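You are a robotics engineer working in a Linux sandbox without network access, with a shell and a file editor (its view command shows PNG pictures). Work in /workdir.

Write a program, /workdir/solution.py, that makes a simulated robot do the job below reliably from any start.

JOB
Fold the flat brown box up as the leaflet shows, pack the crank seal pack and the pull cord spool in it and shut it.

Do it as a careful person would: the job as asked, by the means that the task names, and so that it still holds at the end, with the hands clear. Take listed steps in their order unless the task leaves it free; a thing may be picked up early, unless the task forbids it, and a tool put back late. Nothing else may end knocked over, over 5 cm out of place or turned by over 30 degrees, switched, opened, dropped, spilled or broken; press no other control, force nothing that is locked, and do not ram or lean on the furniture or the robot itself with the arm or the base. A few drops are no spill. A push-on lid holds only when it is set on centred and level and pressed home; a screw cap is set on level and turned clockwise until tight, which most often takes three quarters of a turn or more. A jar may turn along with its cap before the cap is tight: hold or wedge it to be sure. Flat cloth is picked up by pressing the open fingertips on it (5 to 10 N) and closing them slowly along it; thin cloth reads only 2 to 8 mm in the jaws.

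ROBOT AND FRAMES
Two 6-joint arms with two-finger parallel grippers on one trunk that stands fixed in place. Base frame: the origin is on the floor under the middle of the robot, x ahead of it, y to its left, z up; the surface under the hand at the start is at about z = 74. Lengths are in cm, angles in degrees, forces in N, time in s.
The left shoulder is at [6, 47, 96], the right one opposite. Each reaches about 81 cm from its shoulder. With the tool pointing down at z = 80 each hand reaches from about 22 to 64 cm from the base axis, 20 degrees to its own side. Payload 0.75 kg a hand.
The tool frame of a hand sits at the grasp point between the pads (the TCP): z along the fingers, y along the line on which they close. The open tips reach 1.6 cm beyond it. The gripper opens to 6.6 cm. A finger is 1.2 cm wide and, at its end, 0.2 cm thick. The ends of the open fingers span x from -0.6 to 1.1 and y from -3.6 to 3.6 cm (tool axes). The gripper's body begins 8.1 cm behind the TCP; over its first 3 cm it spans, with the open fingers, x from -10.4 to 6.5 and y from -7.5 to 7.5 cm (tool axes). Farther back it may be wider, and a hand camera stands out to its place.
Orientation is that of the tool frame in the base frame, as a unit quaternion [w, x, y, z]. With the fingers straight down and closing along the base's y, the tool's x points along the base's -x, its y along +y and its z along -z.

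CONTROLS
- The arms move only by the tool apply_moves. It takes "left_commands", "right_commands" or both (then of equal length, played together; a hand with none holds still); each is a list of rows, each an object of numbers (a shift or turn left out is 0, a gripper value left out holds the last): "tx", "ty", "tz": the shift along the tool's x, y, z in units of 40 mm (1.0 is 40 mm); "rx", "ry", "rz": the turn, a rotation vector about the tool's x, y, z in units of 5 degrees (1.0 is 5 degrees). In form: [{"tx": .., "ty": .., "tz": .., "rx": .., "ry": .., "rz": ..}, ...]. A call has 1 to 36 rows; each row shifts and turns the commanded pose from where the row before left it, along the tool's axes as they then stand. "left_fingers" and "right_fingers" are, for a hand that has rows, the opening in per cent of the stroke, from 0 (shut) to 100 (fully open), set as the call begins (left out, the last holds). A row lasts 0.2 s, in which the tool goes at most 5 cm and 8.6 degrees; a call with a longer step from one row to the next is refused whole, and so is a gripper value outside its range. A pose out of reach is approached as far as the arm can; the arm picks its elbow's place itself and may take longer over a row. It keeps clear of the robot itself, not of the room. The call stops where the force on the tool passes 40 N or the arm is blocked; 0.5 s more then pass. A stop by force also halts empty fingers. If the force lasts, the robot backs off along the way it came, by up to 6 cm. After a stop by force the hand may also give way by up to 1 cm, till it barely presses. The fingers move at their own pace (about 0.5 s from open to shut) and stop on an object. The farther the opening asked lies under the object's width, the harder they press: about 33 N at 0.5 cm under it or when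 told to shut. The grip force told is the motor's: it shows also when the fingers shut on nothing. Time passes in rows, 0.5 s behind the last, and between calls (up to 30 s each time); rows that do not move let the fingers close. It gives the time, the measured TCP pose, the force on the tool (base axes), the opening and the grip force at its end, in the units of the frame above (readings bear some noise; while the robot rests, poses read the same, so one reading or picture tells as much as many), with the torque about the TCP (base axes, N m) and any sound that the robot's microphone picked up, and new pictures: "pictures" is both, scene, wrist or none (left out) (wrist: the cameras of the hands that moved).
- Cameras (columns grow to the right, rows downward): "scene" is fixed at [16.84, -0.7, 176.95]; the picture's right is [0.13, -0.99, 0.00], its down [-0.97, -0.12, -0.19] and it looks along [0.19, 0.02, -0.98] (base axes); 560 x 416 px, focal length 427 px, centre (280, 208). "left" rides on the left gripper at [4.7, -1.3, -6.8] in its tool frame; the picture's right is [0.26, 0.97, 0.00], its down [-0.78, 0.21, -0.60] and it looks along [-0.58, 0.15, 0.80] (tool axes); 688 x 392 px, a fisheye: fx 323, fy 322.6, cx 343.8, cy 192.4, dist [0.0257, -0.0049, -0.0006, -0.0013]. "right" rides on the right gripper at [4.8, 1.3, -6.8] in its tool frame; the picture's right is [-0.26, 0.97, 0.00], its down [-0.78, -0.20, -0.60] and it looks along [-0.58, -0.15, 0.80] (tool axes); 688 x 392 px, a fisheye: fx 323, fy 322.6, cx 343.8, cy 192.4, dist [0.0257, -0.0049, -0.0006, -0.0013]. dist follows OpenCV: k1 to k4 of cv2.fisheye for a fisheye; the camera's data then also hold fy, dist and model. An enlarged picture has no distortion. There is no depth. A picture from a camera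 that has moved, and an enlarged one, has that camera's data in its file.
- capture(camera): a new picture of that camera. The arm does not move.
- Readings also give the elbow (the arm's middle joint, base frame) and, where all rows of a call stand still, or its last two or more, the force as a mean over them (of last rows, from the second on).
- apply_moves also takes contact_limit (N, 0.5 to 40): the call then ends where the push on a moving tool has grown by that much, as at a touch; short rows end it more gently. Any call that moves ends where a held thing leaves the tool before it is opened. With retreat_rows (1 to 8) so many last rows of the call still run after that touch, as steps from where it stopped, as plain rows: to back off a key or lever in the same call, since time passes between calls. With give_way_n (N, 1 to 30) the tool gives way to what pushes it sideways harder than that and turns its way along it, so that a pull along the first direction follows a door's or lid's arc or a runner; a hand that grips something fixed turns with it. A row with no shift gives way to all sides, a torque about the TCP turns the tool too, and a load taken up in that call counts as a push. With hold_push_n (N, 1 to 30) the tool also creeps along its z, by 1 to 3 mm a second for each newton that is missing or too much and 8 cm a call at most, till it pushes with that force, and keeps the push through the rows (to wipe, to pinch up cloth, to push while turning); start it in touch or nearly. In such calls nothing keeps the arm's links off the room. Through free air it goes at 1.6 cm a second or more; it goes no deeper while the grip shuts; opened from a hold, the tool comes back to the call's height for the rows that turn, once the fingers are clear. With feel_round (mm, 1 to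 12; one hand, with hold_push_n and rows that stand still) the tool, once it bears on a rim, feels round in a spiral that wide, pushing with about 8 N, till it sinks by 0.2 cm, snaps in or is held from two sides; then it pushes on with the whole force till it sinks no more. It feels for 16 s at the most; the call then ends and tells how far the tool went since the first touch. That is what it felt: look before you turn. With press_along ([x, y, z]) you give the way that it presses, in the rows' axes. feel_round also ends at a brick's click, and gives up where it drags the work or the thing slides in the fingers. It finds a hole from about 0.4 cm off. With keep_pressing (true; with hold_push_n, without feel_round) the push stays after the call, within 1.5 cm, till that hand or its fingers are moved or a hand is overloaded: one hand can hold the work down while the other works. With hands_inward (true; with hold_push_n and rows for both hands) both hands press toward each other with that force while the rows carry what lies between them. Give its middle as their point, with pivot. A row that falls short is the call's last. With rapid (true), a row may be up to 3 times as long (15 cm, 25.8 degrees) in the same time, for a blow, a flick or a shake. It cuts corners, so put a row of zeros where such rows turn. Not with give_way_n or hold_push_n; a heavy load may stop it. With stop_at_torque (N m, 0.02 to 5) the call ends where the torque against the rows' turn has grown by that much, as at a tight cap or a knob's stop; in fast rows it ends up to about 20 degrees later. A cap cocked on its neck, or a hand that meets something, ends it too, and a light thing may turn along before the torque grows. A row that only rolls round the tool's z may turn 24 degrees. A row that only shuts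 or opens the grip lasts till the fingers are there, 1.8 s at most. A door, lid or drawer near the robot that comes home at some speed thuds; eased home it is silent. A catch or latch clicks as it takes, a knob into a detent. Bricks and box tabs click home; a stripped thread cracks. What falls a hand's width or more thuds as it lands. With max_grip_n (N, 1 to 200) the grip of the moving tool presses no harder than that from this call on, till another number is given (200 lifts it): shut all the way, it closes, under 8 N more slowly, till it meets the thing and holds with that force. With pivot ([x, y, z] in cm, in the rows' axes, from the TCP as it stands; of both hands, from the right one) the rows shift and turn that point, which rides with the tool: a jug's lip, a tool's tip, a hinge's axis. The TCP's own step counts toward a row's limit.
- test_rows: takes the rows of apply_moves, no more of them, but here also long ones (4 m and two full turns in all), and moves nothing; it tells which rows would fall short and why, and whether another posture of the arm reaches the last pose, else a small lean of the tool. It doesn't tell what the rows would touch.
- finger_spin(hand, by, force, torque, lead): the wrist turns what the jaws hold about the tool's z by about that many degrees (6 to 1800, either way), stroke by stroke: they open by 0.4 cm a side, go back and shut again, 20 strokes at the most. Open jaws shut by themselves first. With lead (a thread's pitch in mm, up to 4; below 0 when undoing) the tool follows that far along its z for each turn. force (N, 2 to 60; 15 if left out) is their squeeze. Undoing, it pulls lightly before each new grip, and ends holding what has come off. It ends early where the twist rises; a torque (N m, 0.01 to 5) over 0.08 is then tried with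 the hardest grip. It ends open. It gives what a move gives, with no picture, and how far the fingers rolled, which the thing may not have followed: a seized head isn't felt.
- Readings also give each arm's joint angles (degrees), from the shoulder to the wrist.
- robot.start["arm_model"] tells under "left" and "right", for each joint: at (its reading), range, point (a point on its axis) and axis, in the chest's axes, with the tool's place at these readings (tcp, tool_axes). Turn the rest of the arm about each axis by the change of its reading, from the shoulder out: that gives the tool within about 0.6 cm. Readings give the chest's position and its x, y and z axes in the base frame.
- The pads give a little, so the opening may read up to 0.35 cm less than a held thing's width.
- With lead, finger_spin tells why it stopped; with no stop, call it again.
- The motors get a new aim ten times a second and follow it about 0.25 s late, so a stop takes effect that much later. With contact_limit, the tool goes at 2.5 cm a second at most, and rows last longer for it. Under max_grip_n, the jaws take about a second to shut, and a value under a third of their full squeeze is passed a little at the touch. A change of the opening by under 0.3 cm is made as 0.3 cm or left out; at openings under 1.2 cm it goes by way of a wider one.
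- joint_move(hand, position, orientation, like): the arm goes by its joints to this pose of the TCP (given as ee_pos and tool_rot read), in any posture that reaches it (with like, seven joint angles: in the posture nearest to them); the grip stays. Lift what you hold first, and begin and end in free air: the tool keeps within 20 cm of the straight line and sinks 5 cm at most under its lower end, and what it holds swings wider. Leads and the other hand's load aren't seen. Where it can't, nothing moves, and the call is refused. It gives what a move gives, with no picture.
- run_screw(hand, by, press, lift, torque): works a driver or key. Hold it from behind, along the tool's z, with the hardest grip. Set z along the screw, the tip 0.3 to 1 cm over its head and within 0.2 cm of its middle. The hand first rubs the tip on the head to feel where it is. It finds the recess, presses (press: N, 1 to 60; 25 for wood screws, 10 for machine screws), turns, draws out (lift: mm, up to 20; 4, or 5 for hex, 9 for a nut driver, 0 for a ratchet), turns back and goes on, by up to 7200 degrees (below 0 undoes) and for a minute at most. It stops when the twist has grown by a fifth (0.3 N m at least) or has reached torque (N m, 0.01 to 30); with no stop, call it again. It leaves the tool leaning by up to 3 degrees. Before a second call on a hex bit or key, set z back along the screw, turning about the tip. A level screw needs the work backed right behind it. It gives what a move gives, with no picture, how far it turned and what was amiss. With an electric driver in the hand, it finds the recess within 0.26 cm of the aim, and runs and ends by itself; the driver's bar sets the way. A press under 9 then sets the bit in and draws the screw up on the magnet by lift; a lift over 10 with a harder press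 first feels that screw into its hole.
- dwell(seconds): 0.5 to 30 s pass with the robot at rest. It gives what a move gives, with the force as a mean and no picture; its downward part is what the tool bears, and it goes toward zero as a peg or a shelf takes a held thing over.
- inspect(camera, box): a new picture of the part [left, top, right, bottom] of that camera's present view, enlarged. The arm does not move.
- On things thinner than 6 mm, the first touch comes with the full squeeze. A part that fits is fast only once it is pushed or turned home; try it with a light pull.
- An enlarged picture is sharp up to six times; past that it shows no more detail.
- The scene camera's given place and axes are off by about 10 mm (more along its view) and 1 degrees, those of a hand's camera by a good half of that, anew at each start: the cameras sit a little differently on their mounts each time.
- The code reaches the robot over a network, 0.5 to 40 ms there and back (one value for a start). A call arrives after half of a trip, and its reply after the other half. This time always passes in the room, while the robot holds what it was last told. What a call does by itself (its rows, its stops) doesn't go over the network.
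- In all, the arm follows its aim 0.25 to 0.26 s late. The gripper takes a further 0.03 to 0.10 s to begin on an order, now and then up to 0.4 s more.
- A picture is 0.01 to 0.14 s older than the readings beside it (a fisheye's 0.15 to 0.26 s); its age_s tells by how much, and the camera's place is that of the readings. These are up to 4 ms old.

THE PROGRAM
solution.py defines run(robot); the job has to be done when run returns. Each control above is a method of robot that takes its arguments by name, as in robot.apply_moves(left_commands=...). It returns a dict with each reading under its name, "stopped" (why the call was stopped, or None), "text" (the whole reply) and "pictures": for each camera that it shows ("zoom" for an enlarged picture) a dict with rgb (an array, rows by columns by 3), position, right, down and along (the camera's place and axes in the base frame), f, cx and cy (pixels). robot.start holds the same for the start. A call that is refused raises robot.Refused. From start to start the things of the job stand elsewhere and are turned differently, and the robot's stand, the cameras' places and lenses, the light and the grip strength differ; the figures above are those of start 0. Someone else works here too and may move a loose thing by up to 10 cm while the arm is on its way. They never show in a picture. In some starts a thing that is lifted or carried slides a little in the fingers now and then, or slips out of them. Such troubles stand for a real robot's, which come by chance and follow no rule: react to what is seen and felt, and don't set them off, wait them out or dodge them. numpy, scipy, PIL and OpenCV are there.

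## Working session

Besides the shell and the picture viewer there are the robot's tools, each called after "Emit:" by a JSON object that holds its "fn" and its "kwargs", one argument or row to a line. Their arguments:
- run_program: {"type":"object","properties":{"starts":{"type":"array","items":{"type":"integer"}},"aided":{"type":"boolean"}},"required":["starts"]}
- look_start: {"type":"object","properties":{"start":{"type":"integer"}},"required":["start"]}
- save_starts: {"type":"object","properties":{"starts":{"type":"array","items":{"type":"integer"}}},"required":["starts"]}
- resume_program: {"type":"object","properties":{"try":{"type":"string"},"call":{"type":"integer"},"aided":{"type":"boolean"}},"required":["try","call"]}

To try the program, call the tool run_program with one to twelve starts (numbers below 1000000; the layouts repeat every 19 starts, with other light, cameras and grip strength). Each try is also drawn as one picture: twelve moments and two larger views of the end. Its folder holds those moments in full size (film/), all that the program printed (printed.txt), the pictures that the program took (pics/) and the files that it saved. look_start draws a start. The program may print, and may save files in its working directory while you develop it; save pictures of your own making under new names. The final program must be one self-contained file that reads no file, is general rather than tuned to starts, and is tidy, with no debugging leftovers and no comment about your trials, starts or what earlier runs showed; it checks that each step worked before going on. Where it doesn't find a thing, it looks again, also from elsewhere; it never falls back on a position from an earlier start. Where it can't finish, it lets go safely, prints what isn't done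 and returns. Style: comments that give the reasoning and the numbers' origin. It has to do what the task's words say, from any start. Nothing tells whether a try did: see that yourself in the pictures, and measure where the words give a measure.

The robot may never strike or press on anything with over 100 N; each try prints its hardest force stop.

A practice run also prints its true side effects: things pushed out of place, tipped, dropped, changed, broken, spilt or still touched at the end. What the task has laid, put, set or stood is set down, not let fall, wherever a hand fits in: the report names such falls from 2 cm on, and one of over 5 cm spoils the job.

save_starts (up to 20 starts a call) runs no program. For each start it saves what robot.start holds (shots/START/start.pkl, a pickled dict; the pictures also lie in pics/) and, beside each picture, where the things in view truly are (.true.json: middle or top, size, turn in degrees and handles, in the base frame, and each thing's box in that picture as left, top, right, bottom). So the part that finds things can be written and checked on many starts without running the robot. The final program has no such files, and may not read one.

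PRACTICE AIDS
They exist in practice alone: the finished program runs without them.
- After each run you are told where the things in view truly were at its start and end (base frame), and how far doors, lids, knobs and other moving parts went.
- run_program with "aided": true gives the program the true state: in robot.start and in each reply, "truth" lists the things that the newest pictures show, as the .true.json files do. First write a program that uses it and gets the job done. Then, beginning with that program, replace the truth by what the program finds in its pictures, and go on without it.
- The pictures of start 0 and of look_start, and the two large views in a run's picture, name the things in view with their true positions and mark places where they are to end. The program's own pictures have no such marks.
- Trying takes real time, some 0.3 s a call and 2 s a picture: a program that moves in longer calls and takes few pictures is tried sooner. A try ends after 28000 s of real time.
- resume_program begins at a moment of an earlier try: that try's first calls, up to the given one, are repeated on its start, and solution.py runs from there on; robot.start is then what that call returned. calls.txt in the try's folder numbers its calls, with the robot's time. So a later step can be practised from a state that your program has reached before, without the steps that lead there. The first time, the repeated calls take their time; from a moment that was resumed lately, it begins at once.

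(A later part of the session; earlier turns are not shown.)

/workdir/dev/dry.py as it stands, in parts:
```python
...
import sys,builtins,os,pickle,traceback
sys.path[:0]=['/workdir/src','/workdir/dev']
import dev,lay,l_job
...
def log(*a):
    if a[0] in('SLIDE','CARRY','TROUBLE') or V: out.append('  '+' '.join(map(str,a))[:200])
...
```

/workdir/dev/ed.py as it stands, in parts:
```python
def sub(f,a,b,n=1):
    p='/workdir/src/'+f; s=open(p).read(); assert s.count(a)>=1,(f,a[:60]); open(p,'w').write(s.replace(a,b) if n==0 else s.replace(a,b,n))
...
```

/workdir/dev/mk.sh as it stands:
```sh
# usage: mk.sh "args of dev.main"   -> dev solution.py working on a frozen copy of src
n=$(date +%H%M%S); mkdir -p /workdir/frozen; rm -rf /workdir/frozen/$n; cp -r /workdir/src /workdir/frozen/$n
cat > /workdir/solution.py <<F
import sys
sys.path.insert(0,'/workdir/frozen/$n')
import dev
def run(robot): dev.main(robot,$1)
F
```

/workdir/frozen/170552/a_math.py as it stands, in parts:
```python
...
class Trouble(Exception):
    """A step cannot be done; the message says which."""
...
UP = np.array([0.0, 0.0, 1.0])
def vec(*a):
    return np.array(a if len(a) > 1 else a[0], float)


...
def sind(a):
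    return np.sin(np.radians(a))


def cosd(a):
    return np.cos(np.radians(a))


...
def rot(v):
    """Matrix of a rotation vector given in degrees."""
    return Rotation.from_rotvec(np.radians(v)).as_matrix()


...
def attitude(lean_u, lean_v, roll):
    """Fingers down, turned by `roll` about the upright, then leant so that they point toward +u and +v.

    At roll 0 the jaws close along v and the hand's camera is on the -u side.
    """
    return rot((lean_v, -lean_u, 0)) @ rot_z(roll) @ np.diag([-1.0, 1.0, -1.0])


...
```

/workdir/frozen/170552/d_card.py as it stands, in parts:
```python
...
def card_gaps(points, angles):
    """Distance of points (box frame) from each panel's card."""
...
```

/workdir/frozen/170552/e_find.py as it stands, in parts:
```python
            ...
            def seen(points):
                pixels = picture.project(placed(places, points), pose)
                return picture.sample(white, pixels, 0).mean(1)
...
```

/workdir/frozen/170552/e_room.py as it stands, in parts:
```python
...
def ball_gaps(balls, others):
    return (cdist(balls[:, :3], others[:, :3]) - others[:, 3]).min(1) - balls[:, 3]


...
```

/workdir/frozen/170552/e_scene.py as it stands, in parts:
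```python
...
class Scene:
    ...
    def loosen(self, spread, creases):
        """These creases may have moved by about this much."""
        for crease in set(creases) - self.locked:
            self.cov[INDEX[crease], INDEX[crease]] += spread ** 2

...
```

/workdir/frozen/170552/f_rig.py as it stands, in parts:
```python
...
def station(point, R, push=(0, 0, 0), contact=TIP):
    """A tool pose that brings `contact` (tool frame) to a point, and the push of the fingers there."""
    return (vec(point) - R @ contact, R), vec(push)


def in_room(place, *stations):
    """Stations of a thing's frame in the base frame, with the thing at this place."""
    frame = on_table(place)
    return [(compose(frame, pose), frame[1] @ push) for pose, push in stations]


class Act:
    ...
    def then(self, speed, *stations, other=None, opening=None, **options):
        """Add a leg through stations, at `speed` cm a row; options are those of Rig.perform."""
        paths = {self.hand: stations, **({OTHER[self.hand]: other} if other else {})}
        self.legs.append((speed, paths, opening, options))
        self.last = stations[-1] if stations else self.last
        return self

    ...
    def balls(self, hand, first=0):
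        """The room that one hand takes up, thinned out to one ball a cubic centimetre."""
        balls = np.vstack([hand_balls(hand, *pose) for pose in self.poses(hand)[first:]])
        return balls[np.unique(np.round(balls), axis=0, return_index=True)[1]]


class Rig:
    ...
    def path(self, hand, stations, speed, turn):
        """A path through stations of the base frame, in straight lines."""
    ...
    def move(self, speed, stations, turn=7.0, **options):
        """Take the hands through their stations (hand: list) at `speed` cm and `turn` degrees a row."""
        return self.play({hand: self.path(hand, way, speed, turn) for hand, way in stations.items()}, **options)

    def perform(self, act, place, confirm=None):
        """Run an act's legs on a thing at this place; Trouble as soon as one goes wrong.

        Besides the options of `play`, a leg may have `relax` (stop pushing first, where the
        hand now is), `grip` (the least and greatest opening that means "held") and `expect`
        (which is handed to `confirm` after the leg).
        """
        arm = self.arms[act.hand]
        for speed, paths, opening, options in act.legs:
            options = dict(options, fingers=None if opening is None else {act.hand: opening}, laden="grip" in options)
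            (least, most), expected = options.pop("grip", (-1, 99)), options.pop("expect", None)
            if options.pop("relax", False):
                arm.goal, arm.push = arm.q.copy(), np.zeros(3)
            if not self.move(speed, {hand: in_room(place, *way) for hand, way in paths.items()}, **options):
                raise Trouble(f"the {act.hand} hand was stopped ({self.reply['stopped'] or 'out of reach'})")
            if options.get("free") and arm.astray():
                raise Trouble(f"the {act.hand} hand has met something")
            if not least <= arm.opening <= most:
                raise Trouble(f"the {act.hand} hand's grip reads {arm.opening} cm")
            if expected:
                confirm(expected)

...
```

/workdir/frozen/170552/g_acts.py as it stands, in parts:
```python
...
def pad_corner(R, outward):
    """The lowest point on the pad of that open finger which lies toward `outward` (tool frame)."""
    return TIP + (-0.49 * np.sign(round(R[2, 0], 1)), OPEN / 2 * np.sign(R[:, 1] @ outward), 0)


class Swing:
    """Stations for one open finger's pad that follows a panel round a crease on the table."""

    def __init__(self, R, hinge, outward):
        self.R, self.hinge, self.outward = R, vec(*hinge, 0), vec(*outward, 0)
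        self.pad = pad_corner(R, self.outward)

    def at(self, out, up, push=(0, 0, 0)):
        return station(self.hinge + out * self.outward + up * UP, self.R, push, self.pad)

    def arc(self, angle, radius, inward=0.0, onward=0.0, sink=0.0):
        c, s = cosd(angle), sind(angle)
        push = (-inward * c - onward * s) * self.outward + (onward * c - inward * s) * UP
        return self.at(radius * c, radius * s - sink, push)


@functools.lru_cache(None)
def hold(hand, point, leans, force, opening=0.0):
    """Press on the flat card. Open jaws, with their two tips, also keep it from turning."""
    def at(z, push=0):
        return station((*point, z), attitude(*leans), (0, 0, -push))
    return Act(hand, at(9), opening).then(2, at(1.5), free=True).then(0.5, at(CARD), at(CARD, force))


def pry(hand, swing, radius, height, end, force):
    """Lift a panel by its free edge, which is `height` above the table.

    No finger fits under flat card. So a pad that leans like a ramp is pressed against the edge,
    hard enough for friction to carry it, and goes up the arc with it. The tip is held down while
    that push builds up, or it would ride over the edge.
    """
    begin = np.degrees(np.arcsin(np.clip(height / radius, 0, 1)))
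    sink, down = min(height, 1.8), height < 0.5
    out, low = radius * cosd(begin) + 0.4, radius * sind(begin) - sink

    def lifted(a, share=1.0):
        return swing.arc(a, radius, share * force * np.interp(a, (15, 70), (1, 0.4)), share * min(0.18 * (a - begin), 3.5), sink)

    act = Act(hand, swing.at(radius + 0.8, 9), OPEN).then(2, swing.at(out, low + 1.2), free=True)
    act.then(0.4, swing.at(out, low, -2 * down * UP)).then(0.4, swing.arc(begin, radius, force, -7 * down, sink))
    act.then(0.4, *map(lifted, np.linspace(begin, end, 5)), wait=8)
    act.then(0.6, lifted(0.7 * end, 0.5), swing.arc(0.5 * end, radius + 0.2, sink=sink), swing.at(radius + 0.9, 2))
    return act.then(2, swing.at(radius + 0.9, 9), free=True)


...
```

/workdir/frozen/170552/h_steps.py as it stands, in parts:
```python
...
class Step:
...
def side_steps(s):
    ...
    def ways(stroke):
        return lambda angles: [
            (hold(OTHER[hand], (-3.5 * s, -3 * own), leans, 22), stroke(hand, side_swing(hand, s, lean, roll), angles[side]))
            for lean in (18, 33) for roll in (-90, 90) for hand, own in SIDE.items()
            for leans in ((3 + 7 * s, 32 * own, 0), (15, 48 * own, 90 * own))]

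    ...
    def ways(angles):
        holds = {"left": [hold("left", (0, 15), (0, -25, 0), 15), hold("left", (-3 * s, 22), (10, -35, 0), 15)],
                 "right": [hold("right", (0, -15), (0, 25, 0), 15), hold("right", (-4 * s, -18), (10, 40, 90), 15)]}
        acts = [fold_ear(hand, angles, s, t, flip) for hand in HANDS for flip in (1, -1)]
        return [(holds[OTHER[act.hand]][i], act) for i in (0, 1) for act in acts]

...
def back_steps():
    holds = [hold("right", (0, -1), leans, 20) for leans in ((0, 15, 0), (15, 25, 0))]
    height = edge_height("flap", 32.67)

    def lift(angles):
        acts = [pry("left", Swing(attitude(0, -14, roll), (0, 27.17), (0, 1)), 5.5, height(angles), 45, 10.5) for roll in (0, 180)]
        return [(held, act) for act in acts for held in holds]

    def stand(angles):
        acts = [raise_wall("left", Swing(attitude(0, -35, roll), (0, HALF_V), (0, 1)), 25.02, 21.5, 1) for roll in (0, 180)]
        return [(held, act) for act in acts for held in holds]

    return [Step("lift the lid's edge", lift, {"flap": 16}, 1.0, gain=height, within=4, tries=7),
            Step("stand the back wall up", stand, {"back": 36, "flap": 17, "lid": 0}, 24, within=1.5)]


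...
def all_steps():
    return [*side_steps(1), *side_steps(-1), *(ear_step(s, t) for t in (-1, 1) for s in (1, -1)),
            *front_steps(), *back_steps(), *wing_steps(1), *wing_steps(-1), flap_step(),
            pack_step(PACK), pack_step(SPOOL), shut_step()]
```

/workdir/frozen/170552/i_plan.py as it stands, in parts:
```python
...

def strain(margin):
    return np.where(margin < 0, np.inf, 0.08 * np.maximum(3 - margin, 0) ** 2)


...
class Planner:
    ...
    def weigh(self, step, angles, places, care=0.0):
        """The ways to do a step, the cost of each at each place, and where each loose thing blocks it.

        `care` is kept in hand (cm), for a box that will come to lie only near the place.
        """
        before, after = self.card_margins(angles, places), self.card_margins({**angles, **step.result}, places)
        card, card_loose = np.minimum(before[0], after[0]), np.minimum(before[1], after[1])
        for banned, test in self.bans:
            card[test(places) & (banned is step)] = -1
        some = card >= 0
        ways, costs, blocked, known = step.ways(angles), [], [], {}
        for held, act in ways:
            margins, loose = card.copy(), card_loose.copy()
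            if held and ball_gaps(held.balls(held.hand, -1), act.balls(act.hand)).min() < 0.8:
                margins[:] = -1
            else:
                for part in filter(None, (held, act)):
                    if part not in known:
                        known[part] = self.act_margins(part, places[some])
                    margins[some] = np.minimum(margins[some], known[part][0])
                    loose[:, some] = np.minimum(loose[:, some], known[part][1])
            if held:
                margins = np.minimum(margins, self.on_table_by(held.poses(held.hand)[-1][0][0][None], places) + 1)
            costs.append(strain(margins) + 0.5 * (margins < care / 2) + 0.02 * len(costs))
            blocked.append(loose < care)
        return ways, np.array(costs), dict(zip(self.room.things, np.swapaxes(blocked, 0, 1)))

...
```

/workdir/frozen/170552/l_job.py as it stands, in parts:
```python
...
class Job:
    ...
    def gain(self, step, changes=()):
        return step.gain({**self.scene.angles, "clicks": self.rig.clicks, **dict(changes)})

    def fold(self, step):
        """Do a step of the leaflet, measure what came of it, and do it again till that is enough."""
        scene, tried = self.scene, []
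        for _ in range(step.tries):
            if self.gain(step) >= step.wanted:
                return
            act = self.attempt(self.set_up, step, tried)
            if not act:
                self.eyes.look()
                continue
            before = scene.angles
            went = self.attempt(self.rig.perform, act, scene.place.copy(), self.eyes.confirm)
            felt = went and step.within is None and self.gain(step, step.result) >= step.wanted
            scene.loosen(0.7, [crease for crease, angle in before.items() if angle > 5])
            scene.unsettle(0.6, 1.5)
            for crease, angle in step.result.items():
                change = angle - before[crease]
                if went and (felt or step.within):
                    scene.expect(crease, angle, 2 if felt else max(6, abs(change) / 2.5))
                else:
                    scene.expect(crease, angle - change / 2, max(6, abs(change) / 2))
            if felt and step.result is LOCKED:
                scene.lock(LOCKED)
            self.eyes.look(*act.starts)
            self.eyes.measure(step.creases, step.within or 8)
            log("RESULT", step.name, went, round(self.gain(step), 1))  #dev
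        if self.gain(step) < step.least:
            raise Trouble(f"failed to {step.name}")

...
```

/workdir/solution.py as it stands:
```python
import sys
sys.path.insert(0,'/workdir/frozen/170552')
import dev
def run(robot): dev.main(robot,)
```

```bash
cd /workdir && grep -n "def card_gaps" -A22 src/*.py | cut -d- -f3- ; cat > dev/t_hold.py <<'E'
import sys; sys.path.insert(0,'/workdir/src')
import dev
from l_job import *
S=all_steps()
for order in (S, S[2:4]+S[:2]):
    A={c:0.0 for c in CREASES}
    for st in order:
        out=[];seen=set()
        for i,(held,act) in enumerate(st.ways(A)):
            for nm,part in (('H',held),('A',act)):
                if part is None: continue
                for h in part.starts:
                    b=part.balls(h); b=b[b[:,2]>1.5]
                    g={k:(v-b[:,3]).min() for k,v in card_gaps(b[:,:3],A).items() if k not in st.creases or nm=='H'}
                    k=min(g,key=g.get); t=f'{nm}{h[0]}:{k}:{g[k]:.1f}'
                    if t not in seen and g[k]<1.15: out.append(f'{i}{t}')
                    seen.add(t)
        print(st.name,out)
        A={**A,**st.result}
E
python3 dev/t_hold.py
```

```text
src/d_card.py:168:def card_gaps(points, angles):
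    """Distance of points (box frame) from each panel's card."""
    gaps = {}
    for name, (p, R) in fold(angles).items():
        local = (points - p) @ R
        gaps[name] = np.hypot(np.maximum(outside_by(PANEL_PLANES[name], local), 0),
                              np.maximum(np.abs(local[:, 2]) - CARD / 2, 0))
    return gaps
lift the far side []
fold up the far side []
lift the near side []
fold up the near side []
fold in the far front ear ['0Al:side+:0.0', '1Al:side+:0.1', '2Ar:side+:0.0', '3Ar:side+:0.1']
fold in the near front ear ['0Al:side-:0.1', '1Al:side-:0.0', '2Ar:side-:0.1', '3Ar:side-:0.0']
fold in the far back ear ['0Al:side+:0.3', '1Al:side+:0.2', '2Ar:side+:0.3', '3Ar:side+:0.2']
fold in the near back ear ['0Al:side-:0.2', '1Al:side-:0.3', '2Ar:side-:0.2', '3Ar:side-:0.3']
lift the front wall's edge ['0Hl:back ear+:0.4']
stand the front wall up ['0Hl:back ear+:0.4', '0Ar:inner:0.2']
roll the front wall over the ears ['0Hl:back ear+:0.4']
lift the lid's edge ['1Hr:inner:-0.0']
stand the back wall up ['0Al:flap:0.4', '1Hr:inner:-0.0']
turn up the far wing ['0Hr:top:0.2', '2Hr:front:-0.7', '3Hr:inner:0.8', '4Al:flap:1.0']
fold in the far wing ['0Hr:top:0.2', '0Al:flap:-0.3', '2Hr:front:-0.7', '3Hr:inner:0.8']
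turn up the near wing ['0Hr:top:0.2', '0Al:flap:0.3', '2Hr:front:-0.7', '3Hr:inner:0.8', '4Al:flap:1.1']
fold in the near wing ['0Hr:top:0.2', '0Al:flap:-0.3', '2Hr:front:-0.7', '3Hr:inner:0.8']
fold in the lid's flap ['0Hr:inner:0.6', '1Hr:inner:0.0', '2Hr:top:-0.4', '3Hr:inner:-0.8']
crank seal pack ['4Ar:side-:1.1']
pull cord spool ['3Ar:side+:0.8', '4Ar:side+:0.2']
shut the lid ['0Al:flap:-1.3', '0Ar:front:0.0']
lift the near side []
fold up the near side []
lift the far side ['1Hr:front ear-:-0.9', '3Hl:back ear-:-0.9']
fold up the far side ['1Hr:front ear-:-0.9', '3Hl:back ear-:-0.9']
```

```bash
cd /workdir && cat dev/ed.py
python3 - <<'E'
import sys; sys.path.insert(0,'/workdir/dev')
from ed import *
sub('g_acts.py','''    """Stations for one open finger's pad that follows a panel round a crease on the table."""

    def __init__(self, R, hinge, outward):
        self.R, self.hinge, self.outward = R, vec(*hinge, 0), vec(*outward, 0)
        self.pad = pad_corner(R, self.outward)

    def at(self, out, up, push=(0, 0, 0)):
        return station(self.hinge + out * self.outward + up * UP, self.R, push, self.pad)

    def arc(self, angle, radius, inward=0.0, onward=0.0, sink=0.0):
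        c, s = cosd(angle), sind(angle)
        push = (-inward * c - onward * s) * self.outward + (onward * c - inward * s) * UP
        return self.at(radius * c, radius * s - sink, push)
''','''    """Stations for one open finger's pad that follows a panel round a crease on the table.

    With `guard`, the hand turns along the arc about its other finger, which so stays low and
    keeps the card behind the crease from rising.
    """

    def __init__(self, R, hinge, outward, guard=False):
        self.R, self.hinge, self.outward, self.guard = R, vec(*hinge, 0), vec(*outward, 0), guard
        self.pad = pad_corner(R, self.outward)

    def at(self, out, up, push=(0, 0, 0), turn=0.0):
        R = rot(turn * np.cross(self.outward, UP)) @ self.R
        return station(self.hinge + out * self.outward + up * UP, R, push, self.pad)

    def arc(self, angle, radius, inward=0.0, onward=0.0, sink=0.0):
        c, s = cosd(angle), sind(angle)
        push = (-inward * c - onward * s) * self.outward + (onward * c - inward * s) * UP
        up = radius * s - sink
        return self.at(radius * c, up, push, self.guard * np.degrees(up / OPEN))
''')
sub('g_acts.py','''    act.then(0.4, swing.at(out, low, -2 * down * UP)).then(''','''    act.then(0.4, swing.at(out, low, -2 * down * UP), landing=down).then(''')
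sub('h_steps.py','''        acts = [pry("left", Swing(attitude(0, -14, roll), (0, 27.17), (0, 1)), 5.5, height(angles), 45, 10.5) for roll in (0, 180)]
''','''        # Unguarded, the whole lid would rise and spring back, unless the edge were pushed with some 20 N.
        swings = [Swing(attitude(0, -10, roll), (0, 27.17), (0, 1), guard=True) for roll in (0, 180)]
        acts = [pry("left", swing, 5.5, height(angles), 46, 14) for swing in swings]
''')
sub('h_steps.py','''holds = [hold("right", (0, -1), leans, 20) for leans in ((0, 15, 0), (15, 25, 0))]''','''holds = [hold("right", (0, v), leans, 22) for v, leans in ((-1, (0, 15, 0)), (1, (15, 25, 0)))]''')
sub('h_steps.py','''leans, 22), stroke(''','''leans, 21 - 2 * s), stroke(''')
sub('f_rig.py','''        hand now is), `grip` (the least and greatest opening that means "held") and `expect`
        (which is handed to `confirm` after the leg).
        """
        arm = self.arms[act.hand]
        for speed, paths, opening, options in act.legs:
            options = dict(options, fingers=None if opening is None else {act.hand: opening}, laden="grip" in options)
            (least, most), expected = options.pop("grip", (-1, 99)), options.pop("expect", None)
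            if options.pop("relax", False):
                arm.goal, arm.push = arm.q.copy(), np.zeros(3)
            if not self.move(speed, {hand: in_room(place, *way) for hand, way in paths.items()}, **options):
                raise Trouble(f"the {act.hand} hand was stopped ({self.reply['stopped'] or 'out of reach'})")
''','''        hand now is), `landing` (what the table then bears beyond the push is taken off the next
        leg's; near its shoulder an arm is so stiff that 3 mm make 20 N), `grip` (the least and
        greatest opening that means "held") and `expect` (handed to `confirm` after the leg).
        """
        arm, excess = self.arms[act.hand], 0.0
        for speed, paths, opening, options in act.legs:
            options = dict(options, fingers=None if opening is None else {act.hand: opening}, laden="grip" in options)
            (least, most), expected = options.pop("grip", (-1, 99)), options.pop("expect", None)
            landing, borne = options.pop("landing", False), arm.force[2]
            if options.pop("relax", False):
                arm.goal, arm.push = arm.q.copy(), np.zeros(3)
            paths = {hand: [(pose, push + excess * UP) for pose, push in in_room(place, *way)] for hand, way in paths.items()}
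            if not self.move(speed, paths, **options):
                raise Trouble(f"the {act.hand} hand was stopped ({self.reply['stopped'] or 'out of reach'})")
            excess = landing * max(arm.force[2] - borne + arm.push[2] - 4, 0)
''')
sub('i_plan.py','''            if held and ball_gaps(held.balls(held.hand, -1), act.balls(act.hand)).min() < 0.8:
''','''            if held and (ball_gaps(held.balls(held.hand, -1), act.balls(act.hand)).min() < 0.8 or in_the_way(held, angles)):
''')
sub('i_plan.py','''def strain(margin):''','''def in_the_way(held, angles):
    """Whether standing card leaves no room for the hand that holds the box down."""
    balls = held.balls(held.hand)
    balls = balls[balls[:, 2] > 1.5]
    return (np.min(list(card_gaps(balls[:, :3], angles).values()), 0) < balls[:, 3]).any()


def strain(margin):''')
sub('l_job.py','''            before = scene.angles
''','''            before, reached = scene.angles, self.gain(step)
''')
sub('l_job.py','''            scene.loosen(0.7, [crease''','''            scene.loosen(0.7 if went else 5, [crease''')
sub('l_job.py','''            log("RESULT", step.name''','''            if went and self.gain(step) > reached + 0.2 * step.wanted:
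                tried.pop()    # a way that gains ground has not failed
            log("RESULT", step.name''')
E
grep -n "def loosen" -A10 src/e_scene.py; grep -n "def lock" -A10 src/e_scene.py; grep -n "def rot(" -A4 src/a_math.py; python3 dev/t_hold.py | grep -E "lid|wing|back wall"; cat dev/dry.py | head -60
```

```text
def sub(f,a,b,n=1):
    p='/workdir/src/'+f; s=open(p).read(); assert s.count(a)>=1,(f,a[:60]); open(p,'w').write(s.replace(a,b) if n==0 else s.replace(a,b,n))
def between(f,a,b,new):
    p='/workdir/src/'+f; s=open(p).read(); i=s.index(a); j=len(s) if b is None else s.index(b,i); open(p,'w').write(s[:i]+new+s[j:])
96:    def loosen(self, spread, creases):
97-        """These creases may have moved by about this much."""
98-        for crease in set(creases) - self.locked:
99-            self.cov[INDEX[crease], INDEX[crease]] += spread ** 2
100-
101-    def unsettle(self, shift, turn, place=None):
102-        """The box may have slid and turned by about this much (from `place`, if given)."""
103-        if place is not None:
104-            self.state[PLACE] = place
105-        self.cov[PLACE, PLACE] += np.diag(vec(shift, shift, turn) ** 2)
106-
91:    def lock(self, angles):
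92-        for crease, angle in angles.items():
93-            self.expect(crease, angle, 0.5)
94-            self.locked.add(crease)
95-
96-    def loosen(self, spread, creases):
97-        """These creases may have moved by about this much."""
98-        for crease in set(creases) - self.locked:
99-            self.cov[INDEX[crease], INDEX[crease]] += spread ** 2
100-
101-    def unsettle(self, shift, turn, place=None):
52:def rot(v):
53-    """Matrix of a rotation vector given in degrees."""
54-    return Rotation.from_rotvec(np.radians(v)).as_matrix()
55-
56-
lift the lid's edge ['1Hr:top:0.2']
stand the back wall up ['0Al:flap:0.4', '1Hr:top:0.2']
turn up the far wing ['0Hr:top:0.2', '2Hr:front:-0.7', '3Hr:inner:0.8', '4Al:flap:1.0']
fold in the far wing ['0Hr:top:0.2', '0Al:flap:-0.3', '2Hr:front:-0.7', '3Hr:inner:0.8']
turn up the near wing ['0Hr:top:0.2', '0Al:flap:0.3', '2Hr:front:-0.7', '3Hr:inner:0.8', '4Al:flap:1.1']
fold in the near wing ['0Hr:top:0.2', '0Al:flap:-0.3', '2Hr:front:-0.7', '3Hr:inner:0.8']
fold in the lid's flap ['0Hr:inner:0.6', '1Hr:inner:0.0', '2Hr:top:-0.4', '3Hr:inner:-0.8']
shut the lid ['0Al:flap:-1.3', '0Ar:front:0.0']
"""dry run: perfect arms, no pictures.  dry.py [-v] [-p seed] layouts..."""
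import sys,builtins,os,pickle,traceback
sys.path[:0]=['/workdir/src','/workdir/dev']
import dev,lay,l_job
from l_job import *
L=pickle.load(open('/workdir/dev/layouts0.pkl','rb'))
L[14]['table']=outline_planes(vec((18,-40),(75,-40),(75,60),(18,60)))
args=sys.argv[1:]; V='-v' in args; args=[a for a in args if a!='-v']
class RB:
    class Refused(Exception): pass
    def __init__(s,i): s.start=lay.start(i); s.n=0; s.t=0; s.k={}
    def apply_moves(s,**k):
        s.n+=1; s.k=k; s.t+=.5+.2*len(k.get('left_commands') or k['right_commands']); return {'time_s':s.t,'text':'','stopped':None}
def take(self,reply):
    self.reply=reply
    for h,a in self.arms.items():
        a.q=a.goal.copy(); a.read_pose=a.fk(a.q)
        if h+'_fingers' in self.robot.k: a.opening=self.robot.k[h+'_fingers']*.066
Rig.take=take; Arm.learn_lag=lambda *a:None
real=Rig.perform
def perform(self,act,place,confirm=None):
    a=copy.copy(act); a.legs=[(s,p,o,{k:v for k,v in op.items() if k!='grip'}) for s,p,o,op in act.legs]; real(self,a,place,lambda e:None)
    if any(op.get('max_grip_n')==13 for *_,op in act.legs): self.clicks+=2
Rig.perform=perform
def views(self,*c): self.robot.t+=.5; self.robot.pics+=len(c); return list(c)
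RB.pics=0; Rig.views=views
def recognise(self,views,r=None):
    self.scene.cov=np.diag(np.minimum(np.diag(self.scene.cov),.01 if len(views)<2 or not '-m' in FL else 4)); return True
Eyes.recognise=recognise; Eyes.spot=lambda self,name,views: self.room.things[name]
FL=[a for a in args if a=='-m']; args=[a for a in args if a!='-m']
def tracer(rig,paths):
    n=len(next(iter(paths.values()))); w=[99,99,99]
    for i in range(0,n,2):
        B={h:arm_balls(a,paths[h][i][0] if h in paths else a.goal,a.opening) for h,a in rig.arms.items()}
        w[0]=min(w[0],ball_gaps(B['left'],B['right']).min())
        for h in paths:
            b=B[h]; w[1]=min(w[1],(rig.room.fixed_gaps(b[:,:3])-b[:,3]).min()); w[2]=min(w[2],(b[:,2]-b[:,3])[b[:,3]>0].min()-TABLE)
    if w[0]<.7 or w[1]<.1 or w[2]<.5: out.append('  TIGHT %s hands %.1f fixed %.1f table %.1f %s'%(job.todo[0].name if job.todo else '',*w,list(paths)))
builtins.trace=tracer
def log(*a):
    if a[0] in('SLIDE','CARRY','TROUBLE') or V: out.append('  '+' '.join(map(str,a))[:200])
builtins.log=log; builtins.checkpoint=lambda j: V and out.append('STEP '+j.todo[0].name)
for a in args:
    i,*seed=map(int,a.split(':')); l=copy.deepcopy(L[i]); out=[]; t=time.process_time()
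    job=Job(RB(i)); r=job.room; r.table,r.leaflet,r.things=l['table'],l['leaflet'],l['things']; job.scene.state[PLACE]=l['place']
    if seed:
        rng=np.random.default_rng(seed[0]*100+i)
        for _ in range(999):
            P=l['place']+np.r_[rng.uniform(-7,7,2),rng.uniform(-15,15)]; T={n:p+np.r_[rng.uniform(-7,7,2),rng.uniform(-60,60)] for n,p in l['things'].items()}; r.things=T
            m,lo=job.planner.card_margins(job.scene.angles,P[None])
            if m[0]>0 and lo.min()>-.5 and all(outside_by(r.table,p)<-5 and r.leaflet_gaps(vec(*p[:2],74))>6 and p[0]>24 for p in T.values()) and apart(*T.values(),1e9)>9: break
        job.scene.state[PLACE]=P
    print('==',a,job.scene.place,list(r.things.values()))
    Eyes.survey=lambda self: self.rig.clear_away()
    try: job.begin(); job.work(); job.rig.clear_away()
    except Exception as e: out.append('FAIL '+(repr(e) if isinstance(e,Trouble) else traceback.format_exc()))
    print('\n'.join(out)); print('   left',len(job.todo),'calls',job.rig.robot.n,'t %.0f pics %d cpu %.0f'%(job.rig.robot.t,job.rig.robot.pics,time.process_time()-t),flush=True)
```

```bash
cd /workdir && python3 - <<'E'
import sys; sys.path.insert(0,'/workdir/dev')
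from ed import *
sub('i_plan.py','''            if held and (ball_gaps(held.balls(held.hand, -1), act.balls(act.hand)).min() < 0.8 or in_the_way(held, angles)):
''','''            if held and ball_gaps(held.balls(held.hand, -1), act.balls(act.hand)).min() < 0.8:
''')
sub('i_plan.py','''            costs.append(strain(margins) + 0.5 * (margins < care / 2) + 0.02 * len(costs))
''','''            cramped = held is not None and in_the_way(held, angles)
            costs.append(strain(margins) + 0.5 * (margins < care / 2) + 4 * cramped + 0.02 * len(costs))
''')
sub('h_steps.py','(1, (15, 25, 0))','(1, (15, 20, 0))')
E
nproc; (for i in 0 1 2 3 4 5 6 7 8 9 10 11 12 13 14 15 16 17 18; do echo $i; done) | xargs -P 4 -n 1 python3 dev/dry.py 2>&1 | grep -E "==|left|FAIL|TIGHT|TROUBLE" | grep -v SLIDE | cut -c1-150; grep -h "STEP lift the lid" runs/057_start{7,10,16,6}/log.txt | cut -c1-50
```

```text
2
== 3 [30.8  4.  22. ] [array([ 26.7, -27.8, 113. ]), array([ 47.9, -21.7, 159. ])]
   left 0 calls 235 t 571 pics 114 cpu 32
== 0 [31.1 10.9 -3. ] [array([  32.3,  -23.6, -144. ]), array([  52.4,  -24.4, -159. ])]
   left 0 calls 248 t 603 pics 122 cpu 36
== 1 [32.  11.5  2. ] [array([ 30.2, -30.9,  -1. ]), array([ 34.4, -18.1, -73. ])]
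   left 0 calls 256 t 630 pics 126 cpu 36
== 4 [33.   7.2  9. ] [array([ 44. , -25.8,  48. ]), array([ 31.3, -23.2,  32. ])]
   left 0 calls 250 t 615 pics 122 cpu 31
== 6 [ 28.7   2.8 -16. ] [array([ 52.1, -11.7,  59. ]), array([ 45.9, -24.3,  31. ])]
   left 0 calls 264 t 651 pics 130 cpu 32
== 5 [37.3 10.1 -1. ] [array([ 42.9, -27.1, 149. ]), array([ 41.2, -16.9, -87. ])]
   left 0 calls 245 t 599 pics 120 cpu 34
== 2 [44.1 25.6 21. ] [array([28.1, -4.4, 32. ]), array([52.5, -3.3, 89. ])]
   left 0 calls 262 t 643 pics 128 cpu 78
== 7 [39.4 12.2 11. ] [array([ 49.7, -25.6, -62. ]), array([ 38.9, -16.1, 154. ])]
   left 0 calls 249 t 611 pics 122 cpu 32
== 9 [ 34.   -1.9 -17. ] [array([ 52. , -24.9,  -6. ]), array([ 25.4, -29.8, -65. ])]
   left 0 calls 234 t 562 pics 114 cpu 33
== 10 [ 47.7   7.9 -23. ] [array([ 43.1, -22.4, 102. ]), array([ 54.1, -19.8, 163. ])]
   left 0 calls 241 t 596 pics 118 cpu 32
== 8 [ 28.1   8.7 -37. ] [array([ 34.2, -18.2, -53. ]), array([ 47.6, -17.6, 134. ])]
   left 0 calls 267 t 660 pics 131 cpu 53
== 11 [35.   1.1 30. ] [array([  30.7,  -30.8, -128. ]), array([  56.2,  -28.8, -178. ])]
   left 0 calls 234 t 567 pics 114 cpu 31
== 13 [42.2  2.8 15. ] [array([  49.2,  -23.1, -154. ]), array([ 30.8, -18.2, -35. ])]
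   left 0 calls 254 t 627 pics 124 cpu 34
== 12 [38.   4.9 31. ] [array([ 41., -20., -10.]), array([ 46.1, -29.5, -60. ])]
   left 0 calls 247 t 602 pics 121 cpu 56
== 16 [36.3  8.7 24. ] [array([ 26.2, -19.9,  95. ]), array([ 31.7, -31.3, -26. ])]
   left 0 calls 251 t 625 pics 122 cpu 31
== 15 [42.8 15.9 21. ] [array([ 39.6, -17.5, -28. ]), array([ 53. , -13.1, 128. ])]
   left 0 calls 255 t 617 pics 125 cpu 55
== 17 [37.  15.9 20. ] [array([ 30.3, -18.8,  41. ]), array([ 44.1, -12.3, -17. ])]
   left 0 calls 265 t 640 pics 130 cpu 33
== 14 [26.8 15.3  3. ] [array([ 44.5, -11.4,  90. ]), array([ 51. ,   2.1, 105. ])]
   left 0 calls 278 t 678 pics 136 cpu 71
== 18 [ 28.3  -0.2 -16. ] [array([ 28.8, -37.7,  62. ]), array([  48.5,  -20.9, -107. ])]
   left 0 calls 246 t 602 pics 120 cpu 29
STEP lift the lid's edge call 371 t645 cpu78 {'sid
STEP lift the lid's edge call 331 t583 cpu70 {'inn
STEP lift the lid's edge call 338 t614 cpu70 {'inn
STEP lift the lid's edge call 351 t612 cpu74 {'be-
```

```bash
cd /workdir && sh dev/mk.sh ""
```

```text
(no output)
```

Emit:
{"fn": "run_program", "kwargs": {
  "starts": [7,10,16,0,1,2,3,5,8,11,12,14],
  "aided": true
}}

```text
start 7: the program ran to its end; ended at 928 s after 547 calls; force stops 0; side effects: none; picture: runs/058_start7/film.png
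truly, at the start (base frame, cm): flat brown box middle [39.4, 12.2, 74.1], turned 11.0 degrees; crank seal pack middle [49.7, -25.6, 74.9], turned -62.0 degrees; flat brown box inside top [39.3, 12.4, 74.3], turned 11.0 degrees; pull cord spool middle [38.9, -16.1, 75.0], turned 154.0 degrees; flat brown box left side middle [28.0, 10.0, 74.1], turned to 0.0 degrees (shut 90.0, open 0.0); flat brown box left back ear middle [26.1, 20.1, 74.1], turned to 0.0 degrees (shut 90.0, open 0.0); flat brown box back wall middle [37.4, 22.6, 74.1], turned to -0.0 degrees (shut 90.0, open 0.0); flat brown box left front ear middle [30.0, 0.0, 74.1], turned to -0.0 degrees (shut 90.0, open 0.0); flat brown box front wall middle [41.4, 1.8, 74.1], turned to -0.0 degrees (shut 90.0, open 0.0); flat brown box inner wall middle [42.6, -4.5, 74.1], turned to -0.0 degrees (shut 90.0, open 0.0); flat brown box wall top middle [42.0, -1.3, 74.1], turned to -0.0 degrees (shut 90.0, open 0.0); flat brown box right side middle [50.7, 14.4, 74.1], turned to -0.0 degrees (shut 90.0, open 0.0); flat brown box left lid wing middle [25.2, 30.9, 74.1], turned to 0.0 degrees (shut 90.0, open 0.0); flat brown box right back ear middle [48.8, 24.5, 74.1], turned to 0.0 degrees (shut 90.0, open 0.0); flat brown box lid middle [35.5, 32.5, 74.1], turned to 0.0 degrees (shut 90.0, open 0.0); flat brown box right front ear middle [52.6, 4.3, 74.1], turned to -0.0 degrees (shut 90.0, open 0.0)
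truly, at the end (base frame, cm): flat brown box inside top [34.6, -1.0, 74.3], turned -9.0 degrees; flat brown box wall top middle [33.4, -8.5, 80.0], turned to 80.1 degrees (shut 90.0, open 0.0); flat brown box front wall middle [33.4, -8.8, 77.1], turned to 89.6 degrees (shut 90.0, open 0.0); flat brown box inner wall middle [33.5, -8.1, 77.2], turned to 99.1 degrees (shut 90.0, open 0.0); flat brown box left back ear middle [30.0, 6.9, 77.1], turned to 89.5 degrees (shut 90.0, open 0.0); flat brown box back wall middle [35.7, 6.5, 77.1], turned to 87.9 degrees (shut 90.0, open 0.0)
truly, parts that move: flat brown box left side turns from 90 (shut) to 0 (open) degrees: 0 at the start, 0 to 151.8 on the way, 89.6 at the end; flat brown box left back ear turns from 90 (shut) to 0 (open) degrees: 0 at the start, -47.1 to 155.6 on the way, 89.5 at the end; flat brown box back wall turns from 90 (shut) to 0 (open) degrees: -0 at the start, -0.5 to 90.4 on the way, 87.9 at the end; flat brown box left front ear turns from 90 (shut) to 0 (open) degrees: -0 at the start, -47.1 to 155.1 on the way, 89.6 at the end; flat brown box front wall turns from 90 (shut) to 0 (open) degrees: -0 at the start, -2 to 90.5 on the way, 89.6 at the end; flat brown box inner wall turns from 90 (shut) to 0 (open) degrees: -0 at the start, -0 to 110.5 on the way, 99.1 at the end; flat brown box wall top turns from 90 (shut) to 0 (open) degrees: -0 at the start, -0.6 to 97.3 on the way, 80.1 at the end; flat brown box right side turns from 90 (shut) to 0 (open) degrees: -0 at the start, -0 to 158.8 on the way, 89.9 at the end
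Trouble: the left hand was stopped (stopped in row 7 (left hand): the arm was blocked; the commanded pose is now the measured one)
The box is folded, packed and shut.

start 10: the program ran to its end; ended at 903 s after 514 calls; force stops 0; side effects: none; picture: runs/058_start10/film.png
truly, at the start (base frame, cm): flat brown box middle [47.7, 7.9, 74.1], turned -23.0 degrees; crank seal pack middle [43.1, -22.4, 74.9], turned 102.0 degrees; flat brown box inside top [47.7, 8.1, 74.3], turned -23.0 degrees; pull cord spool middle [54.1, -19.8, 75.0], turned 163.0 degrees; flat brown box inner wall middle [40.9, -7.7, 74.1], turned to -0.0 degrees (shut 90.0, open 0.0); flat brown box wall top middle [42.2, -4.7, 74.1], turned to -0.0 degrees (shut 90.0, open 0.0); flat brown box front wall middle [43.5, -1.8, 74.1], turned to -0.0 degrees (shut 90.0, open 0.0); flat brown box left front ear middle [33.0, 3.1, 74.1], turned to -0.0 degrees (shut 90.0, open 0.0); flat brown box left side middle [37.1, 12.5, 74.1], turned to -0.0 degrees (shut 90.0, open 0.0); flat brown box right front ear middle [54.2, -6.1, 74.1], turned to -0.0 degrees (shut 90.0, open 0.0); flat brown box left back ear middle [41.1, 21.9, 74.1], turned to 0.0 degrees (shut 90.0, open 0.0); flat brown box back wall middle [51.9, 17.7, 74.1], turned to -0.0 degrees (shut 90.0, open 0.0); flat brown box right side middle [58.3, 3.4, 74.1], turned to -0.0 degrees (shut 90.0, open 0.0); flat brown box left lid wing middle [46.4, 31.3, 74.1], turned to 0.0 degrees (shut 90.0, open 0.0)
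truly, at the end (base frame, cm): flat brown box middle [39.3, -3.5, 74.1], turned 0.0 degrees; flat brown box inside top [39.3, -3.3, 74.3], turned 0.0 degrees; flat brown box wall top middle [39.3, -10.8, 80.0], turned to 80.6 degrees (shut 90.0, open 0.0); flat brown box front wall middle [39.3, -11.1, 77.1], turned to 89.6 degrees (shut 90.0, open 0.0); flat brown box inner wall middle [39.3, -10.4, 77.2], turned to 98.6 degrees (shut 90.0, open 0.0); flat brown box lid flap middle [39.3, -10.0, 77.1], turned to 86.1 degrees (shut 90.0, open 0.0); flat brown box left back ear middle [33.6, 3.9, 77.1], turned to 89.5 degrees (shut 90.0, open 0.0); flat brown box left lid wing middle [31.1, -3.0, 77.5], turned to 91.8 degrees (shut 90.0, open 0.0); flat brown box left side middle [30.6, -3.4, 77.1], turned to 89.8 degrees (shut 90.0, open 0.0); flat brown box lid middle [39.3, -2.7, 79.7], turned to 93.8 degrees (shut 90.0, open 0.0); flat brown box back wall middle [39.3, 4.3, 77.1], turned to 87.9 degrees (shut 90.0, open 0.0)
truly, parts that move: flat brown box inner wall turns from 90 (shut) to 0 (open) degrees: -0 at the start, -0 to 109.9 on the way, 98.6 at the end; flat brown box wall top turns from 90 (shut) to 0 (open) degrees: -0 at the start, -0.6 to 97.2 on the way, 80.6 at the end; flat brown box front wall turns from 90 (shut) to 0 (open) degrees: -0 at the start, -0.1 to 90.6 on the way, 89.6 at the end; flat brown box left front ear turns from 90 (shut) to 0 (open) degrees: -0 at the start, -54.4 to 153.7 on the way, 89.6 at the end; flat brown box left side turns from 90 (shut) to 0 (open) degrees: -0 at the start, -0 to 153.8 on the way, 89.8 at the end; flat brown box right front ear turns from 90 (shut) to 0 (open) degrees: -0 at the start, -64.4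 to 153.9 on the way, 89.6 at the end; flat brown box left back ear turns from 90 (shut) to 0 (open) degrees: 0 at the start, -54.3 to 155.4 on the way, 89.5 at the end; flat brown box back wall turns from 90 (shut) to 0 (open) degrees: -0 at the start, -0.3 to 90.4 on the way, 87.9 at the end
The box is folded, packed and shut.

start 16: the program ran to its end; ended at 901 s after 512 calls; force stops 0; side effects: none; picture: runs/058_start16/film.png
truly, at the start (base frame, cm): flat brown box middle [36.3, 8.7, 74.1], turned 24.0 degrees; crank seal pack middle [26.2, -19.9, 74.9], turned 95.0 degrees; flat brown box inside top [36.2, 8.8, 74.3], turned 24.0 degrees; pull cord spool middle [31.7, -31.3, 75.0], turned -26.0 degrees; flat brown box inner wall middle [43.4, -6.8, 74.1], turned to -0.0 degrees (shut 90.0, open 0.0); flat brown box left side middle [25.8, 3.9, 74.1], turned to -0.0 degrees (shut 90.0, open 0.0); flat brown box left front ear middle [30.1, -5.5, 74.1], turned to -0.0 degrees (shut 90.0, open 0.0); flat brown box left back ear middle [21.5, 13.2, 74.1], turned to 0.0 degrees (shut 90.0, open 0.0); flat brown box wall top middle [42.0, -3.9, 74.1], turned to -0.0 degrees (shut 90.0, open 0.0); flat brown box back wall middle [31.9, 18.3, 74.1], turned to -0.0 degrees (shut 90.0, open 0.0); flat brown box front wall middle [40.7, -1.0, 74.1], turned to -0.0 degrees (shut 90.0, open 0.0); flat brown box left lid wing middle [18.1, 23.4, 74.1], turned to 0.0 degrees (shut 90.0, open 0.0); flat brown box lid middle [27.8, 27.4, 74.1], turned to 0.0 degrees (shut 90.0, open 0.0); flat brown box right side middle [46.8, 13.5, 74.1], turned to -0.0 degrees (shut 90.0, open 0.0); flat brown box right back ear middle [42.6, 22.8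, 74.1], turned to 0.0 degrees (shut 90.0, open 0.0); flat brown box right front ear middle [51.1, 4.1, 74.1], turned to -0.0 degrees (shut 90.0, open 0.0)
truly, at the end (base frame, cm): flat brown box inside top [36.8, -2.5, 74.3], turned -10.0 degrees; flat brown box wall top middle [35.6, -9.9, 80.0], turned to 80.6 degrees (shut 90.0, open 0.0); flat brown box front wall middle [35.5, -10.2, 77.1], turned to 89.6 degrees (shut 90.0, open 0.0); flat brown box inner wall middle [35.6, -9.5, 77.2], turned to 98.6 degrees (shut 90.0, open 0.0); flat brown box lid flap middle [35.7, -9.1, 76.9], turned to 85.4 degrees (shut 90.0, open 0.0); flat brown box left back ear middle [32.4, 5.5, 77.1], turned to 89.5 degrees (shut 90.0, open 0.0); flat brown box lid middle [36.9, -2.0, 79.6], turned to 94.4 degrees (shut 90.0, open 0.0); flat brown box back wall middle [38.1, 5.0, 77.1], turned to 88.0 degrees (shut 90.0, open 0.0)
truly, parts that move: flat brown box inner wall turns from 90 (shut) to 0 (open) degrees: -0 at the start, -0 to 111.1 on the way, 98.6 at the end; flat brown box left side turns from 90 (shut) to 0 (open) degrees: -0 at the start, -0 to 158.6 on the way, 89.9 at the end; flat brown box left front ear turns from 90 (shut) to 0 (open) degrees: -0 at the start, -70.3 to 155.9 on the way, 89.6 at the end; flat brown box left back ear turns from 90 (shut) to 0 (open) degrees: 0 at the start, -70.2 to 154.1 on the way, 89.5 at the end; flat brown box wall top turns from 90 (shut) to 0 (open) degrees: -0 at the start, -0.6 to 97.3 on the way, 80.6 at the end; flat brown box back wall turns from 90 (shut) to 0 (open) degrees: -0 at the start, -2 to 90.4 on the way, 88 at the end; flat brown box front wall turns from 90 (shut) to 0 (open) degrees: -0 at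 the start, -0 to 90.6 on the way, 89.6 at the end; flat brown box left lid wing turns from 90 (shut) to 0 (open) degrees: 0 at the start, 0 to 162.3 on the way, 92.2 at the end
The box is folded, packed and shut.

start 0: the program ran to its end; ended at 918 s after 543 calls; force stops 0; side effects: none; picture: runs/058_start0/film.png
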